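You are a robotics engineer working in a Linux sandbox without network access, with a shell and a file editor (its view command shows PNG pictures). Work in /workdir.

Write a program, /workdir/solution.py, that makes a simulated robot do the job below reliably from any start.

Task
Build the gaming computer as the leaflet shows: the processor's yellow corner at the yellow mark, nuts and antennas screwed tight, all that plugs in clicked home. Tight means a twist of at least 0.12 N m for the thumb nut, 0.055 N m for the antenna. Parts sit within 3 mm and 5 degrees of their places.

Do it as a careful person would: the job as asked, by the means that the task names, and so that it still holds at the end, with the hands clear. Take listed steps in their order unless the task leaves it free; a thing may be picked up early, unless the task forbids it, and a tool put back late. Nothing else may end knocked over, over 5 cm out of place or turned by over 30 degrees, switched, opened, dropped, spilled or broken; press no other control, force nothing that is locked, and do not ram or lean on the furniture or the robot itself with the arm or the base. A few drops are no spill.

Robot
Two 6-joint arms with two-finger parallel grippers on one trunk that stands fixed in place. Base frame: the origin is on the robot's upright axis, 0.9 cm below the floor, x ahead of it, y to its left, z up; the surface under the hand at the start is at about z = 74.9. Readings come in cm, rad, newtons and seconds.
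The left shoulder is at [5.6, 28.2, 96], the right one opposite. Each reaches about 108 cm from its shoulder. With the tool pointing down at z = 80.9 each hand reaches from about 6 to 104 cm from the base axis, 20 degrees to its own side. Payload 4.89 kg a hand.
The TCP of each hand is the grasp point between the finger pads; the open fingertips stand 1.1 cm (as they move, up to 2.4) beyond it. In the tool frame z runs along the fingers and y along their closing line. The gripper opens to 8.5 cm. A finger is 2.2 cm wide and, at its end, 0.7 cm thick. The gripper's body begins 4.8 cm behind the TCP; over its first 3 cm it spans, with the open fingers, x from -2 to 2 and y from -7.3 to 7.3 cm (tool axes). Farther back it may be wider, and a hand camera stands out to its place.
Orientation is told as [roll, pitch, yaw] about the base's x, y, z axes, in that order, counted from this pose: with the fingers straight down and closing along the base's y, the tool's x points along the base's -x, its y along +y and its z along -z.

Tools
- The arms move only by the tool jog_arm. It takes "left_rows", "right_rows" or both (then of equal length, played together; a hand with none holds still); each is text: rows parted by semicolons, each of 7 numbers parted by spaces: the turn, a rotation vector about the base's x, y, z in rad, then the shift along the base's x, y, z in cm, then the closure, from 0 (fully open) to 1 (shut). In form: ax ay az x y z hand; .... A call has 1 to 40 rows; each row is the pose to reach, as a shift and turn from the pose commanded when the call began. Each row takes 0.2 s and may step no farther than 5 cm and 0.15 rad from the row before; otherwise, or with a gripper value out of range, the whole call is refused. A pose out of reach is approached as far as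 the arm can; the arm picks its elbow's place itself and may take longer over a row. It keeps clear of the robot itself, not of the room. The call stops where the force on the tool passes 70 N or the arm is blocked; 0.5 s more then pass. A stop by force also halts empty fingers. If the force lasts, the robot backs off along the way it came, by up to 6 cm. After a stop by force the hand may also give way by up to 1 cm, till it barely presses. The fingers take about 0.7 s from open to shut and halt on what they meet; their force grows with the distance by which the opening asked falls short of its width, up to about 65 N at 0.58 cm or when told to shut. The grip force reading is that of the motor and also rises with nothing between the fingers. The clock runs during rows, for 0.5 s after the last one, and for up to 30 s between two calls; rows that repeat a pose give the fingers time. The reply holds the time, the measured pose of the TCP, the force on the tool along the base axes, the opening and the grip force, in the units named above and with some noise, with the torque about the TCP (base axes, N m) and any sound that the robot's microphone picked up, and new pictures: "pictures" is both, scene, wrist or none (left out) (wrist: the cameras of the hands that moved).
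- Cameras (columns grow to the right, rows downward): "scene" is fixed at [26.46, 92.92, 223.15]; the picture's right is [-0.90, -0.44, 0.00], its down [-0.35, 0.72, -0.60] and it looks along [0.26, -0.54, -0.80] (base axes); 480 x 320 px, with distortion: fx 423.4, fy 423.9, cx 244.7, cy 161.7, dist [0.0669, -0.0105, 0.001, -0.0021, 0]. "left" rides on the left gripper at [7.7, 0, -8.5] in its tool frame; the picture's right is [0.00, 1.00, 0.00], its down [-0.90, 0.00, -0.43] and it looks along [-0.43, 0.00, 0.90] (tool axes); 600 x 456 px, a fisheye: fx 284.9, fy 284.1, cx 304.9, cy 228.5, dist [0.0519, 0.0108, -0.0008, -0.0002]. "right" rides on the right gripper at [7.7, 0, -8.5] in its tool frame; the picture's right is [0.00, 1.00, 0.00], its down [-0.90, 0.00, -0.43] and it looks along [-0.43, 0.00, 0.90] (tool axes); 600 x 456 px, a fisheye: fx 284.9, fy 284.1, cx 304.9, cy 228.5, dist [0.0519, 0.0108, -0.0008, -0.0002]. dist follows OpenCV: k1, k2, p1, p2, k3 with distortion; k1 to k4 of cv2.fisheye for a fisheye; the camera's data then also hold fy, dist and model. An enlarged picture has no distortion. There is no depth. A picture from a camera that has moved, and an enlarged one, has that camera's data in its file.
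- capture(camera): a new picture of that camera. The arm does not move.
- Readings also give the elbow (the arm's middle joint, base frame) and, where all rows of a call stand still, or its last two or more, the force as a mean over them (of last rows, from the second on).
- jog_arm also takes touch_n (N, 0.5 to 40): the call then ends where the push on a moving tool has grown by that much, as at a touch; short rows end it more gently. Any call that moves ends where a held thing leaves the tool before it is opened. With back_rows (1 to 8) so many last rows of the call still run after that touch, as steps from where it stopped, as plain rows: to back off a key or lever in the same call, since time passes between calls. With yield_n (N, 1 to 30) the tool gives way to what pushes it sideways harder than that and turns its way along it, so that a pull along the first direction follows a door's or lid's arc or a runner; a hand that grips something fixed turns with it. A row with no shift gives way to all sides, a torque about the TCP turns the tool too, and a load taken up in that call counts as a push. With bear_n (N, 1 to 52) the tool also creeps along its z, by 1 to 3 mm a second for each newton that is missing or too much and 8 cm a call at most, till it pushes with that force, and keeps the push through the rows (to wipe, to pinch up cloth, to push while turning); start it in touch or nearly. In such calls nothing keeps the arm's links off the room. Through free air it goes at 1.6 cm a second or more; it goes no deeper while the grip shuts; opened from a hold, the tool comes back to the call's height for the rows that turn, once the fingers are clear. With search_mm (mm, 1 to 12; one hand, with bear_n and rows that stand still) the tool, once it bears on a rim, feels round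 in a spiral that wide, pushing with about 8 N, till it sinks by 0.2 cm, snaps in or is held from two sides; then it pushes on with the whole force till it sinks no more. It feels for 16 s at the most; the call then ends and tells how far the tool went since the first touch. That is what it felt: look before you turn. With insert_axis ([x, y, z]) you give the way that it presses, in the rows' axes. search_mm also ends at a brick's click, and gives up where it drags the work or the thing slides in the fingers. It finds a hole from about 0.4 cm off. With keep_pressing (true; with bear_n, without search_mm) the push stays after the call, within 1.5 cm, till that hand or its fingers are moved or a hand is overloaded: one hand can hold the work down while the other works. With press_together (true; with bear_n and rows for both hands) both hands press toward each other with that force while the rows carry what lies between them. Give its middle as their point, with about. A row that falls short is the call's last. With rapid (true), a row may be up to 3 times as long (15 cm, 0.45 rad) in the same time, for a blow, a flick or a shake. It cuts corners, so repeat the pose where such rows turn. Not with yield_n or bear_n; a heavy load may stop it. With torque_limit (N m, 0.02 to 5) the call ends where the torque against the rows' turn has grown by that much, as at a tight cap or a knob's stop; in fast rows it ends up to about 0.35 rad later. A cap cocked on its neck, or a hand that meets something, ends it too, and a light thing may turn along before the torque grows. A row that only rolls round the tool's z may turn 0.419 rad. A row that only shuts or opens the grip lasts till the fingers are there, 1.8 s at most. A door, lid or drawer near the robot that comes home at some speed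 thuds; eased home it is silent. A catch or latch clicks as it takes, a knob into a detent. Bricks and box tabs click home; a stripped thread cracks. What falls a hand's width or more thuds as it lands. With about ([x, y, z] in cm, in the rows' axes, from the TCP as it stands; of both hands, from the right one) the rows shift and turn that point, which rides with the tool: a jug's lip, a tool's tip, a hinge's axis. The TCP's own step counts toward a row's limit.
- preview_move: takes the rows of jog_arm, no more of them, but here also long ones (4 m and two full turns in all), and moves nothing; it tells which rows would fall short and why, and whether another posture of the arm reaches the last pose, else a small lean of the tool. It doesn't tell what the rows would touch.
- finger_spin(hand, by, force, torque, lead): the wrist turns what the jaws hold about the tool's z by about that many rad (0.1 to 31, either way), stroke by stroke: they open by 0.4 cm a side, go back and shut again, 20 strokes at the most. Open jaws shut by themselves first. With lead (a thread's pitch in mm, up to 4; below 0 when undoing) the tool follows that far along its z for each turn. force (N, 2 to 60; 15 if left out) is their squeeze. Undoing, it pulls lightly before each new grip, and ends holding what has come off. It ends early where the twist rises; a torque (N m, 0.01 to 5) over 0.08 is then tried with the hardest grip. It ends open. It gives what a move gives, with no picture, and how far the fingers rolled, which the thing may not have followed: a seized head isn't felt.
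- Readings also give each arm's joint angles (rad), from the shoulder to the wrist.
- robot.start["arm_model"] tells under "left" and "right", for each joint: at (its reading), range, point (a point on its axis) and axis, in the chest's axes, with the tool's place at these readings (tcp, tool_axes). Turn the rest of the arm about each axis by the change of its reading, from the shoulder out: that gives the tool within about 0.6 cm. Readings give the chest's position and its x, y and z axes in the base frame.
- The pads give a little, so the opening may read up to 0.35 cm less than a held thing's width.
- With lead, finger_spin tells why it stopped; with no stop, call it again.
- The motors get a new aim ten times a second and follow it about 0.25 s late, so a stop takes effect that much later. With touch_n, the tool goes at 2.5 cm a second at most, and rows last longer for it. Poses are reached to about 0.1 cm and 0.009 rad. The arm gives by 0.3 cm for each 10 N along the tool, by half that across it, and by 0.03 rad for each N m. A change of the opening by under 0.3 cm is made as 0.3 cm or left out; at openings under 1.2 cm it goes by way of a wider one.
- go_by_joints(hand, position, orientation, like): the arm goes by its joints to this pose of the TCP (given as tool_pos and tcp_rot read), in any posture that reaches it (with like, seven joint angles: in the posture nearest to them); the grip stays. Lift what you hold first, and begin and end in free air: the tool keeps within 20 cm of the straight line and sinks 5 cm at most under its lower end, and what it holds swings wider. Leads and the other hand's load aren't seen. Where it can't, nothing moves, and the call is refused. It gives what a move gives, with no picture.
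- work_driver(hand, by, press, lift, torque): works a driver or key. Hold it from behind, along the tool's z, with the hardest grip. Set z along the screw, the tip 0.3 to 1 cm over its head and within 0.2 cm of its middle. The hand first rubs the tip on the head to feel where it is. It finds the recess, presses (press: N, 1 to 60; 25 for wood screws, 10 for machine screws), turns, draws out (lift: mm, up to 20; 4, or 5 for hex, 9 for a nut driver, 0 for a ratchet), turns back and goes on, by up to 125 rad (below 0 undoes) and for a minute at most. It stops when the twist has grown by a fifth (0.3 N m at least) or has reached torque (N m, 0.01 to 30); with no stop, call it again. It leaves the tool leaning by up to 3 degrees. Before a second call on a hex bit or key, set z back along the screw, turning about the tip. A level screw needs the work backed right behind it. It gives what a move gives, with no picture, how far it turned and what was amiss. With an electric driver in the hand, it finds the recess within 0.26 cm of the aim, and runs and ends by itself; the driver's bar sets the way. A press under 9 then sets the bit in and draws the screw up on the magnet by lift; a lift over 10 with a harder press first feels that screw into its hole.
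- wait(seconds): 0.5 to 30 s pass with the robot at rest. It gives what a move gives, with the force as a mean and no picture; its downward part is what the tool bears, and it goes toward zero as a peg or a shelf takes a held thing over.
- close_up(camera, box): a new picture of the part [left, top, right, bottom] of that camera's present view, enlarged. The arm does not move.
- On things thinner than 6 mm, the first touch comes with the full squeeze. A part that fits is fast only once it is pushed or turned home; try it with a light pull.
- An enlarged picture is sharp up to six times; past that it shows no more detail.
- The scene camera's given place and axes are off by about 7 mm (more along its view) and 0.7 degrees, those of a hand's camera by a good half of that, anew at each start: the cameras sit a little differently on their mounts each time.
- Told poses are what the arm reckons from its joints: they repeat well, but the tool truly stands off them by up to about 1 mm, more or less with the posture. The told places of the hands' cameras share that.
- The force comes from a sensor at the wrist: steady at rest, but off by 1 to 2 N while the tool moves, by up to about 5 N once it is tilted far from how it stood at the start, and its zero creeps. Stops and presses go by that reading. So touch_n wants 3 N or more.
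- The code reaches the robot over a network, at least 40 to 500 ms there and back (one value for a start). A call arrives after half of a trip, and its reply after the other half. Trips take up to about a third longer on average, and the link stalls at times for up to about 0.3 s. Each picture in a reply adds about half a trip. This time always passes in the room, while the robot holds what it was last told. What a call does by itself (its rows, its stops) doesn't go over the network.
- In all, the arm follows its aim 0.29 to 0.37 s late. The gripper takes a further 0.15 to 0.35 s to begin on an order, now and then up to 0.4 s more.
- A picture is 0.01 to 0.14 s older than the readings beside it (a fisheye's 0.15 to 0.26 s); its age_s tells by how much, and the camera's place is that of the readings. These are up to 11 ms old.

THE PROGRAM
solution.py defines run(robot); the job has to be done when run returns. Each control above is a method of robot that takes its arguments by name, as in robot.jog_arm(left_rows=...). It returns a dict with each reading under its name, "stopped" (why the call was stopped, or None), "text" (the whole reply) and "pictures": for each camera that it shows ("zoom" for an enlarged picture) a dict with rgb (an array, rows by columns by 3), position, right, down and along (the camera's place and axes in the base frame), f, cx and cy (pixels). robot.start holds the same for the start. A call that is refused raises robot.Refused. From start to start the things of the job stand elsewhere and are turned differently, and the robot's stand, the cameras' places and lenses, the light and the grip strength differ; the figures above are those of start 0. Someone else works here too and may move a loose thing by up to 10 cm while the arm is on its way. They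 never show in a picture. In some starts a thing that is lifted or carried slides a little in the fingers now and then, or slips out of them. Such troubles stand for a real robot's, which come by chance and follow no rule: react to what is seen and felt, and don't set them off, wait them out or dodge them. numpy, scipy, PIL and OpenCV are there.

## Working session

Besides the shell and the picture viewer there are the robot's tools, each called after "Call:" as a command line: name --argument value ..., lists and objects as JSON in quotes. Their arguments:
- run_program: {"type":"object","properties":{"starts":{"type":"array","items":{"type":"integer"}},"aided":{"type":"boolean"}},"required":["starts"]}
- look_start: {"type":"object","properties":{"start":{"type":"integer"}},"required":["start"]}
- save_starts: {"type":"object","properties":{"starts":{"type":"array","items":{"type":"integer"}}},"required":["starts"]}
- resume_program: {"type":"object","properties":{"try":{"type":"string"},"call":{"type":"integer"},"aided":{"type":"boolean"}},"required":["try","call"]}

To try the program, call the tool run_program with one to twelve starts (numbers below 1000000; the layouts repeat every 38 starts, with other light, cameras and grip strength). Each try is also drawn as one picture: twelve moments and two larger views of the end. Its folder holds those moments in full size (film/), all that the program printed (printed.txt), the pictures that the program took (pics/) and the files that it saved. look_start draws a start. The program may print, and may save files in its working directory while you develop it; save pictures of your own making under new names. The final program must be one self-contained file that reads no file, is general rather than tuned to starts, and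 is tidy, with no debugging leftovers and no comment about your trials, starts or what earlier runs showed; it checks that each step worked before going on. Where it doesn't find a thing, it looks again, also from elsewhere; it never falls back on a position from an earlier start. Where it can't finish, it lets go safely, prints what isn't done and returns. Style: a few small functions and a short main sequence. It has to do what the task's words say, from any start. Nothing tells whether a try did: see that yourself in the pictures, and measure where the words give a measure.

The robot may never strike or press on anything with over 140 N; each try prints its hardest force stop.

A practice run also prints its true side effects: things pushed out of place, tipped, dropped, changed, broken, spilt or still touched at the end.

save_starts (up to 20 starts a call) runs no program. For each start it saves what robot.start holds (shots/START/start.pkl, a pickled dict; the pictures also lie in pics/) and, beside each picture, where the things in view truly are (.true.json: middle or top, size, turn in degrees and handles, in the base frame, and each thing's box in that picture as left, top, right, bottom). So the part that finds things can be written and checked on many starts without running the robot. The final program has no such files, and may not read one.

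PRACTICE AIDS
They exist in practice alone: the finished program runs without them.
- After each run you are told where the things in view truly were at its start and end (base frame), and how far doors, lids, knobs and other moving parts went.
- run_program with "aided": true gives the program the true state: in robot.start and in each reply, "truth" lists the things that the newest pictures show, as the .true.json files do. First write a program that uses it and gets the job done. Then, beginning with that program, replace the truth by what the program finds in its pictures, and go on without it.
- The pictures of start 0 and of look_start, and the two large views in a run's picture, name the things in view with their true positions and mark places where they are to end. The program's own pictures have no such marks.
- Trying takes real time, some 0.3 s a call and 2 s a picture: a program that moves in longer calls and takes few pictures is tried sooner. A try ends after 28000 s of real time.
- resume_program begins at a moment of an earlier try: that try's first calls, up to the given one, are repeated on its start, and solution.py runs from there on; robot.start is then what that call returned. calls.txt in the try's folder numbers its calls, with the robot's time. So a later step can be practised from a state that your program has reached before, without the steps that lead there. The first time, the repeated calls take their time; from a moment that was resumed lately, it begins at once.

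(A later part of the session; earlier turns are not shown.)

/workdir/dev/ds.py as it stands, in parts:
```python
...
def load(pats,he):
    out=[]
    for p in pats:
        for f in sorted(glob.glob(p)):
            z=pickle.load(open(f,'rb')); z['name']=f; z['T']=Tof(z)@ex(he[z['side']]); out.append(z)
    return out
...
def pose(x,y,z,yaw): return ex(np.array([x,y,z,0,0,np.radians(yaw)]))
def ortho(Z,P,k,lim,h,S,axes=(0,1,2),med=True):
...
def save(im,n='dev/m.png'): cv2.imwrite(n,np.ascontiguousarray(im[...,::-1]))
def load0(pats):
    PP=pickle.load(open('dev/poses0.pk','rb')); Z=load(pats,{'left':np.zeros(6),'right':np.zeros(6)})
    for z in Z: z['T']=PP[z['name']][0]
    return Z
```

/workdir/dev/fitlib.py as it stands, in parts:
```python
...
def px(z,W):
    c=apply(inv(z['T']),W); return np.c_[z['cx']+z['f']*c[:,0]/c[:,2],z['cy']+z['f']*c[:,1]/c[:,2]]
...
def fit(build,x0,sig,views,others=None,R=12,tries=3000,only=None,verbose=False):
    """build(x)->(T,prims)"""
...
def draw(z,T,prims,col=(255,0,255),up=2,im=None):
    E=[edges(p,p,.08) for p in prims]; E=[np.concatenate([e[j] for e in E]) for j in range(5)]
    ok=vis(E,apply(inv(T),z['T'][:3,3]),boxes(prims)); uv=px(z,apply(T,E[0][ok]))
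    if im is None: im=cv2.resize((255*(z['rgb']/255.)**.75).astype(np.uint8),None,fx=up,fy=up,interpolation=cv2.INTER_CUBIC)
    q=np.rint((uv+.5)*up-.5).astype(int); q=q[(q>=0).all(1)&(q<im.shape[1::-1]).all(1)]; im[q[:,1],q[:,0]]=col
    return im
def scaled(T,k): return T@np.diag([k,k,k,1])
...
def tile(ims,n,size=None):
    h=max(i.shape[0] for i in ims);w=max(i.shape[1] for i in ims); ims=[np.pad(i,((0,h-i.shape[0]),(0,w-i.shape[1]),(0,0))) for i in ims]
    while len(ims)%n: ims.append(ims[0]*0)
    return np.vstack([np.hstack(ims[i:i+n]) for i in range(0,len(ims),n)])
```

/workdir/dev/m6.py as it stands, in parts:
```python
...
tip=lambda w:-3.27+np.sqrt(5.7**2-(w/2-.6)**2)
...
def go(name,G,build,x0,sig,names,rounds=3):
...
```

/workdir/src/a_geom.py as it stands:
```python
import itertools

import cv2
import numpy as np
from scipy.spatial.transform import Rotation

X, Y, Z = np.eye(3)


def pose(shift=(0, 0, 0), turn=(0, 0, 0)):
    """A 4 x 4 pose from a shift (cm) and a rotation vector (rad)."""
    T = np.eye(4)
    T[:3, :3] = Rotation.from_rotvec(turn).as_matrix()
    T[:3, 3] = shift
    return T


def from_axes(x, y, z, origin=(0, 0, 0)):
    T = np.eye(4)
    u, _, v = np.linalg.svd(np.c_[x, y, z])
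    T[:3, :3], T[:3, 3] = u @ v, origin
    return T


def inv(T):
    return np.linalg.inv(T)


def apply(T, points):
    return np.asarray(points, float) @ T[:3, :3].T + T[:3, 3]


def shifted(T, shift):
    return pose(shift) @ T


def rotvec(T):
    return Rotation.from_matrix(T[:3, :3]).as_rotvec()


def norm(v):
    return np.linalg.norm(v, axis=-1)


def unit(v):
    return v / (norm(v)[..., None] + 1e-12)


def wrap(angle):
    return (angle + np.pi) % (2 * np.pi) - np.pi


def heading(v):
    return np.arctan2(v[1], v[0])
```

View /workdir/dev/m.png

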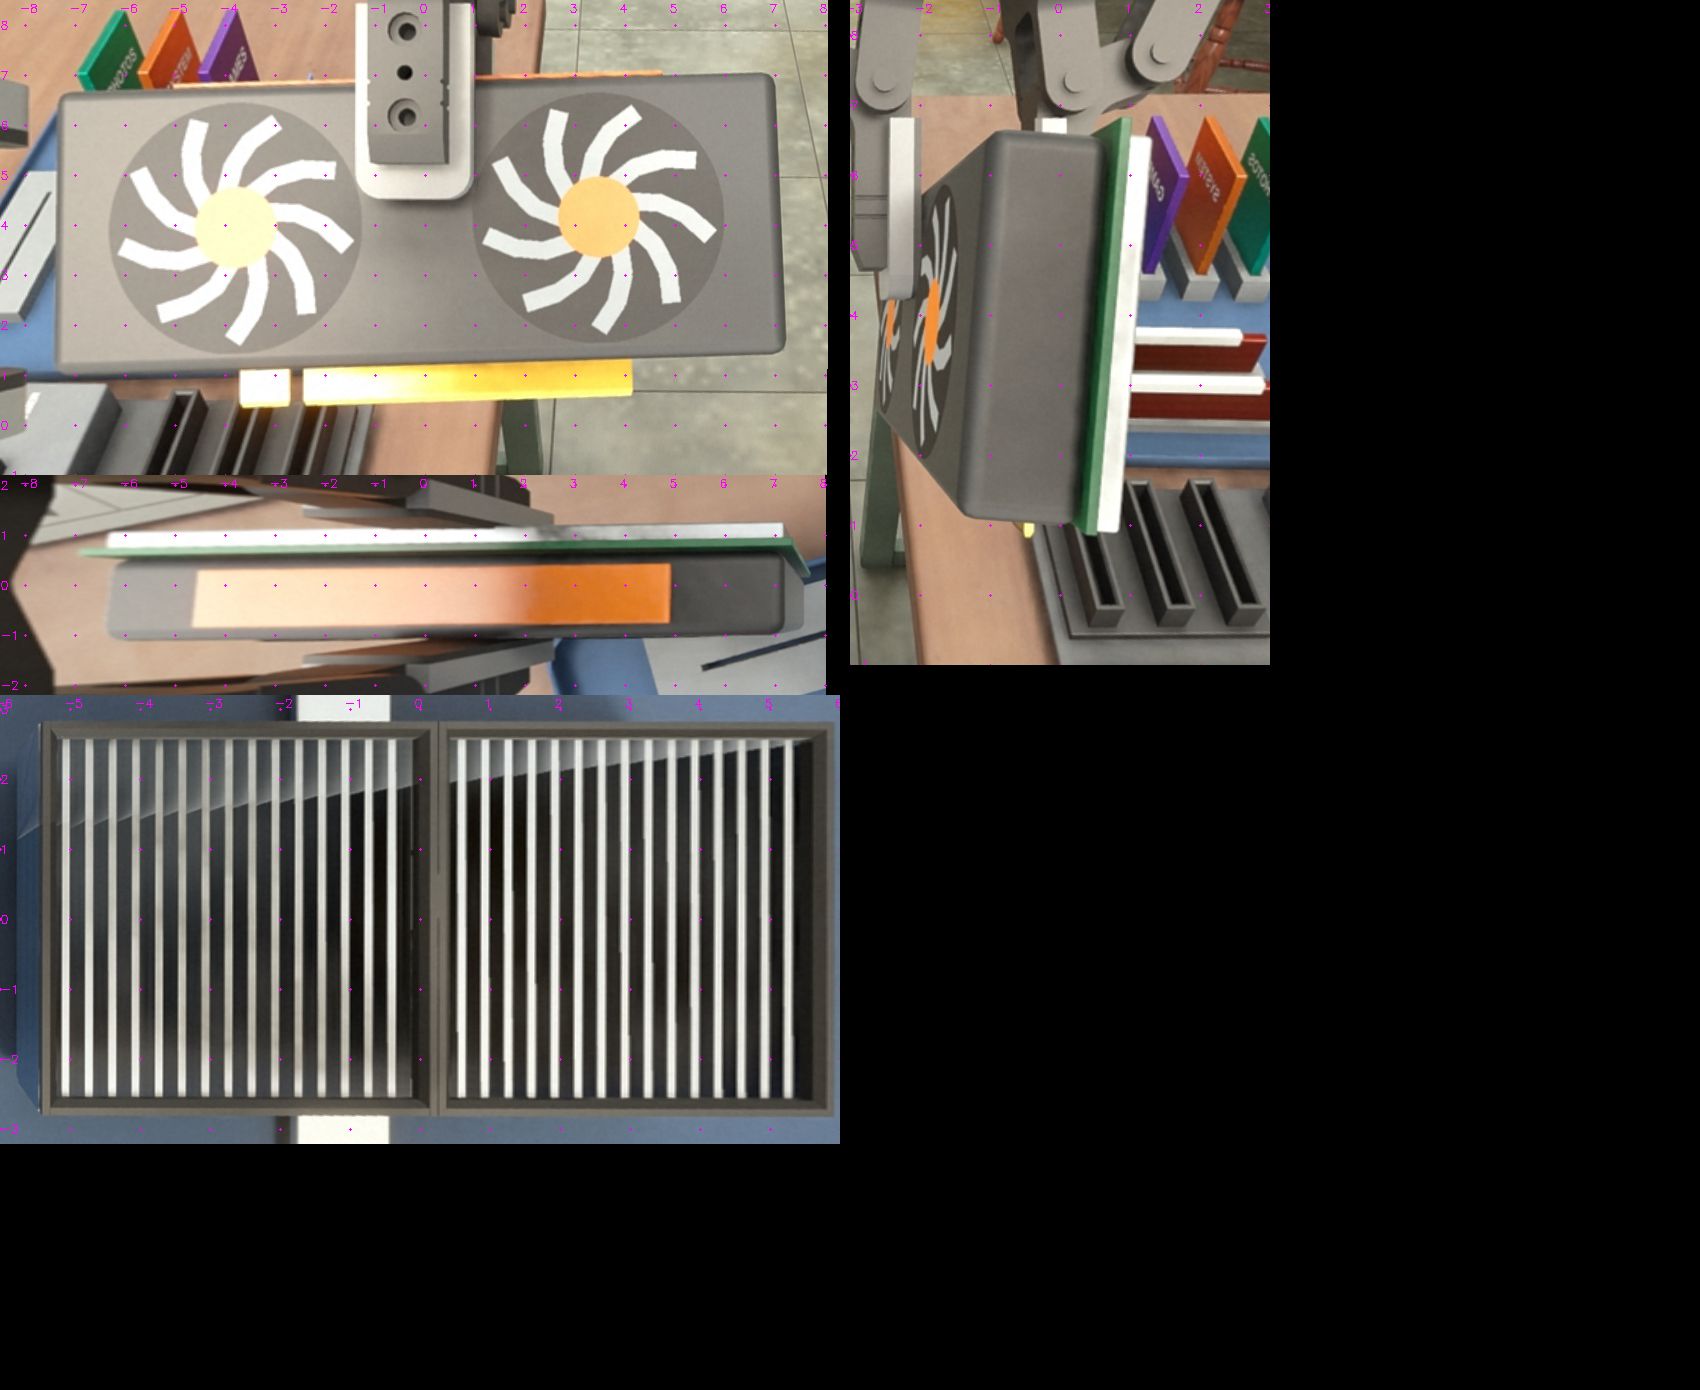

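```bash
cd /workdir; python - <<'E'
import sys; sys.path.insert(0,'dev')
from m6 import *
import m6
G=from_axes(X,-Y,-Z,[0,0,79.3+tip(2.2)-74.8])@pose([-0.0,0.4,0.15],[-0.075,-0.03,0.008])@from_axes(X,Z,-Y)
def B(L,h0,h1,sl,s0,s1,st,bl,b0,b1,bt,fx,fz,fd,hd,cl,kx,kw,ol,o0,o1,ot):
    bx=lambda x,l,a,b,z0,z1:('b',x,(a+b)/2,l,b-a,z0,z1)
    return [bx(0,L,h0,h1,-.08,.08),bx(0,sl,s0,s1,.08,st),bx(0,bl,b0,b1,-bt,-.08),bx(0,ol,s1,ot,o0,o1),bx((kx-kw/2-cl/2)/2,kx-kw/2+cl/2,0,h0,-.08,.08),bx((kx+kw/2+cl/2)/2,cl/2-kx-kw/2,0,h0,-.08,.08)]+[('o',s*fx,fz,d,0,st,st) for s in(-1,1) for d in(fd,hd)]
ims=go('gpu',G,B,[15,.82,6.8,14.5,1.0,6.6,1.9,14.4,.9,6.6,.4,3.6,3.8,5,1.6,8.4,-3,.3,10,.4,1.6,6.7],[.03,.05,.03,.1,.1,.1,.05,.1,.1,.1,.05,.05,.1,.05,.05,.05,.1,.05,.15,.1,.1,.05],'L h0 h1 sl s0 s1 st bl b0 b1 bt fx fz fd hd cl kx kw ol o0 o1 ot',rounds=4)
k=0.9905
a=ortho(load0(['runs/007_start0/lt_*.pkl']),pose([75.42,27.04,74.9],[0,0,np.radians(-92.6)]),k,(-19,9,-10,19),1.0,24)
b=ortho(load0(['runs/007_start0/rt_*.pkl']),pose([71.09,-35.36,74.9],[0,0,np.radians(-88.4)]),k,(-21,7,-5,24),1.0,24)
save(tile([tile(ims,4),np.hstack([a,b])],1)[::1])
E
```

```text
gpu d [-0.009  0.143 -0.057 -0.004  0.002  0.007] q 0.73 L=15.053 h0=0.881 h1=6.803 sl=14.445 s0=0.989 s1=6.415 st=1.896 bl=14.383 b0=0.802 b1=6.811 bt=0.384 fx=3.603 fz=3.758 fd=5.050 hd=1.641 cl=8.415 kx=-3.040 kw=0.310 ol=10.057 o0=0.396 o1=1.607 ot=6.667
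   off [[-0.01, -0.08, 0.01], [-0.01, -0.16, 0.01], [0.04, -0.15, -0.15], [-0.05, -0.04, -0.05]]
```

View /workdir/dev/m.png

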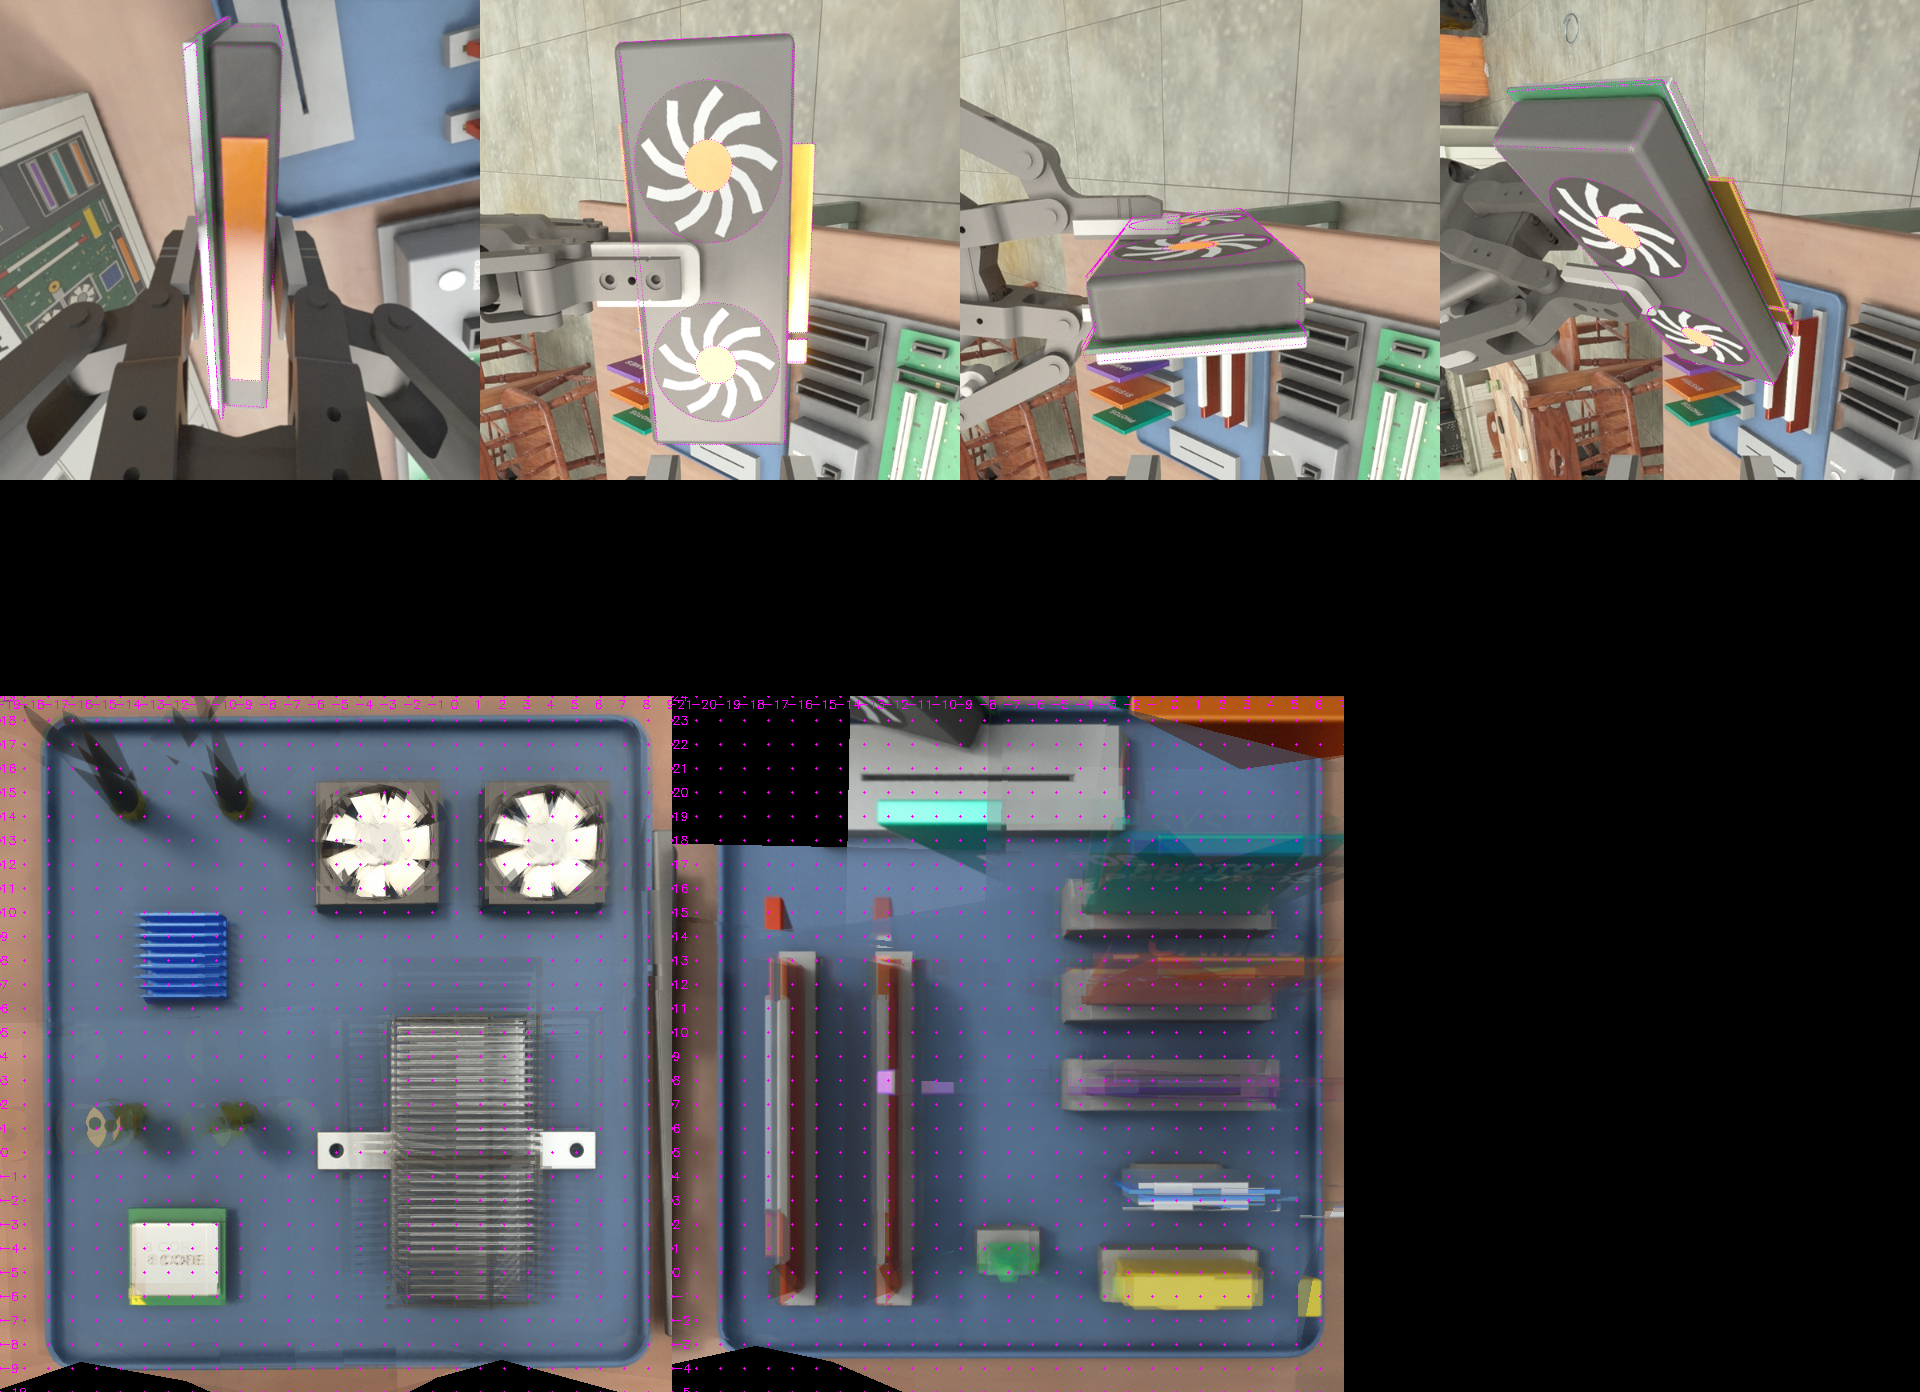

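```bash
cd /workdir; cat dev/m2.py | head -30; python - <<'E'
import numpy as np,glob,re,collections
print(collections.Counter(re.sub(r'_\d+.pkl','',f) for f in glob.glob('runs/00[3-8]*/*.pkl')))
P=dict(base=(-.026,.037),board=(-5.3,.046),io=(-14.94,3.26),psu=(11.59,6.18),bayb=(11.56,-4.79),port=(9.797,6.171),b1=(11.567,-1.403),b2=(11.556,-4.791),b3=(11.546,-8.179),m1=(.815,2.62),m2=(3.605,2.62),pow=(2.188,-5.761),snd=(2.576,-8.653),gpu=(-8.288,-8.124),hs=(-8.48,-4.922),cpu=(-7.752,3.64),s1=(-12.737,3.64),s2=(-2.774,3.64))
for n,(x,y) in P.items():
    x,y=x-.008,y-.03; a=.003
    print(n,round((x-a*y)/.9965,3),round((y+a*x)/.9965,3))
E
```

```text
from fitlib import *
import pickle as pk
V=load0(['runs/006_start0/fr_0*.pkl','runs/007_start0/fr_*.pkl'])
T,names,P=pk.load(open('dev/frame1.pk','rb')); M=dict(zip(names,P))
def slot(x,y,w,d,z0,z1,flat,ch,dz): return [('b',x,y,w,d,z0,z1),('m',x,y,w-2*flat,d-2*flat,z1,z1),('m',x,y,w-2*flat-2*ch,d-2*flat-2*ch,z1-dz,z1-dz)]
S={'port':(9.78,6.16,1.88,1.12,3.6,4.52),'bay1':(11.55,-1.4,7.65,1.37,1.85,3.67),'bay2':(11.55,-4.8,7.65,1.37,1.85,3.67),'bay3':(11.55,-8.18,7.65,1.37,1.85,3.67),
'mem1':(.82,2.62,.85,13.97,1.88,2.66),'mem2':(3.62,2.62,.85,13.97,1.88,2.66),'pow':(2.19,-5.78,5.67,1.5,1.88,3.07),'snd':(2.58,-8.65,2.88,.83,1.88,2.86),
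'gpu':(-8.32,-8.12,9.1,.83,1.88,2.75),'hs':(-8.57,-4.9,3.86,3.86,1.88,2.3),'cpu':(-7.77,3.63,4.65,4.65,1.88,2.6)}
out={}
for n,s in S.items():
    fl,ch=(.1,.1) if n=='hs' else (.17,.14)
    x,q=fit(lambda x:(T,slot(*x)),list(s)+[fl,ch,ch],[.06,.06,.05,.05,.08,.15,.03,.03,.04],V,R=8)
    print(n,x,round(q,2)); out[n]=x
ims=[]
Vs=load0(['runs/006_start0/fr_00[78].pkl','runs/007_start0/fr_00[123].pkl','runs/007_start0/fr_00[567].pkl'])
P=[M[n] for n in('base','board','io','psu','bayb','st1','st2')]+sum([slot(*x) for x in out.values()],[])
g=lambda s:[z for z in V if z['name'].endswith(s)][0]
save(tile([draw(g(s),T,P,up=1.6) for s in('007_start0/fr_001.pkl','007_start0/fr_003.pkl')],2))
pk.dump(out,open('dev/slots.pk','wb'))
Counter({'runs/006_start0/fr': 24, 'runs/006_start0/lt': 24, 'runs/007_start0/lt': 24, 'runs/006_start0/cal': 18, 'runs/006_start0/rt': 18, 'runs/007_start0/rt': 18, 'runs/007_start0/fr': 15, 'runs/007_start0/cal': 12, 'runs/008_start0/grip': 7, 'runs/006_start0/gc': 6, 'runs/007_start0/gc': 6, 'runs/004_start0/leaf11.pkl': 1, 'runs/004_start0/fr0.pkl': 1, 'runs/004_start0/lt1.pkl': 1, 'runs/004_start0/lt0.pkl': 1, 'runs/004_start0/fr3.pkl': 1, 'runs/004_start0/fr4.pkl': 1, 'runs/004_start0/leaf6.pkl': 1, 'runs/004_start0/lt3.pkl': 1, 'runs/004_start0/leaf2.pkl': 1, 'runs/004_start0/leaf7.pkl': 1, 'runs/004_start0/rt0.pkl': 1, 'runs/004_start0/fr2.pkl': 1, 'runs/004_start0/leaf1.pkl': 1, 'runs/004_start0/leaf4.pkl': 1, 'runs/004_start0/rt1.pkl': 1, 'runs/004_start0/rt2.pkl': 1, 'runs/004_start0/leaf5.pkl': 1, 'runs/004_start0/rt3.pkl': 1, 'runs/004_start0/fr5.pkl': 1, 'runs/004_start0/leaf10.pkl': 1, 'runs/004_start0/leaf0.pkl': 1, 'runs/004_start0/lt2.pkl': 1, 'runs/004_start0/leaf3.pkl': 1, 'runs/004_start0/leaf9.pkl': 1, 'runs/004_start0/fr1.pkl': 1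, 'runs/004_start0/leaf8.pkl': 1})
base -0.034 0.007
board -5.327 0.0
io -15.01 3.196
psu 11.604 6.206
bayb 11.607 -4.802
port 9.805 6.192
b1 11.604 -1.403
b2 11.603 -4.803
b3 11.603 -8.203
m1 0.802 2.602
m2 3.602 2.61
pow 2.205 -5.805
snd 2.603 -8.706
gpu -8.301 -8.208
hs -8.503 -4.995
cpu -7.798 3.599
s1 -12.801 3.584
s2 -2.803 3.614
```

```bash
cd /workdir; python - <<'E'
import sys; sys.path.insert(0,'dev')
from fitlib import *
V=load0(['runs/006_start0/fr_0*.pkl','runs/007_start0/fr_*.pkl','runs/007_start0/cal_*.pkl'])
T,names,P=pickle.load(open('dev/frame1.pk','rb'))
T=scaled(T@pose([.008,.03,0],[0,0,-.003]),.9965); pickle.dump(T,open('dev/frameT.pk','wb')); print(T,np.linalg.norm(T[:3,0]))
PR=[]
def go(n,b,x0,s,R=10):
    x,q=fit(lambda x:(T,b(*x)),x0,s,V,R=R); print(n,x,round(q,2)); PR.extend(b(*x))
go('stud',lambda a,h,b,t:sum([[('c',u,3.6,a,0,2.1,h),('c',u,3.6,b,0,h,t)] for u in(-12.8,-2.8)],[]),[.8,3.1,.4,4.2],[.03,.1,.04,.2],15)
go('ant',lambda u,v,w,b,t:[('c',u,v,b,0,3.7,t),('c',u,w,b,0,3.7,t)],[-15,8.5,-2,.6,4.5],[.05,.1,.1,.05,.2],15)
go('io',lambda *x:[('b',*x)],[-15,3.2,1.6,12.5,2.1,3.7],[.01,.02,.03,.03,.05,.05])
go('psu',lambda *x:[('b',*x)],[11.6,6.2,8.4,7,1.3,3.7],[.01,.01,.03,.03,.05,.05])
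go('bayb',lambda *x:[('b',*x)],[11.6,-4.8,8.4,10,1.3,1.9],[.01,.01,.03,.03,.05,.05])
go('board',lambda *x:[('b',*x)],[-5.3,0,21.8,19.6,1.9,2.1],[.01,.01,.03,.03,.05,.03])
go('base',lambda *x:[('b',*x)],[0,0,33,21,0,1.3],[.01,.01,.05,.05,.05,.05])
a=ortho(V[:39],T,1,(-17.5,17.5,-11.5,11.5),2.1,34)
g=lambda s:[z for z in V if z['name'].endswith(s)][0]
b=[draw(g(s),T,PR,up=1.3) for s in('007_start0/fr_000.pkl',)] if any(z['name'].endswith('007_start0/fr_000.pkl') for z in V) else []
best=max(V,key=lambda z:z['f']/norm(z['T'][:3,3]-apply(T,[-14,3,3]))*((px(z,apply(T,[[-15,8.5,4],[-12.8,3.6,4],[-15,-2,4]]))>0)&(px(z,apply(T,[[-15,8.5,4],[-12.8,3.6,4],[-15,-2,4]]))<z['rgb'].shape[1::-1])).all())
save(np.hstack([a,cv2.resize(draw(best,T,PR,up=1.3),(782,782))]))
E
```

```text
[[-0.007  0.99   0.    77.73 ]
 [-0.99  -0.007  0.     2.192]
 [ 0.     0.     0.991 74.9  ]
 [ 0.     0.     0.     1.   ]] 0.990521
stud [0.779 3.115 0.429 4.254] 0.76
ant [-14.961   8.488  -2.032   0.436   4.692] 0.75
io [-15.001   3.194   1.591  12.461   2.189   3.678] 0.76
psu [11.607  6.198  8.355  6.937  1.326  3.598] 0.72
bayb [11.604 -4.796  8.386  9.993  1.327  1.865] 0.8
board [-5.343  0.002 21.88  19.59   2.044  2.082] 0.73
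base [-0.02   0.027 32.915 20.926 -0.194  1.256] 0.61
```

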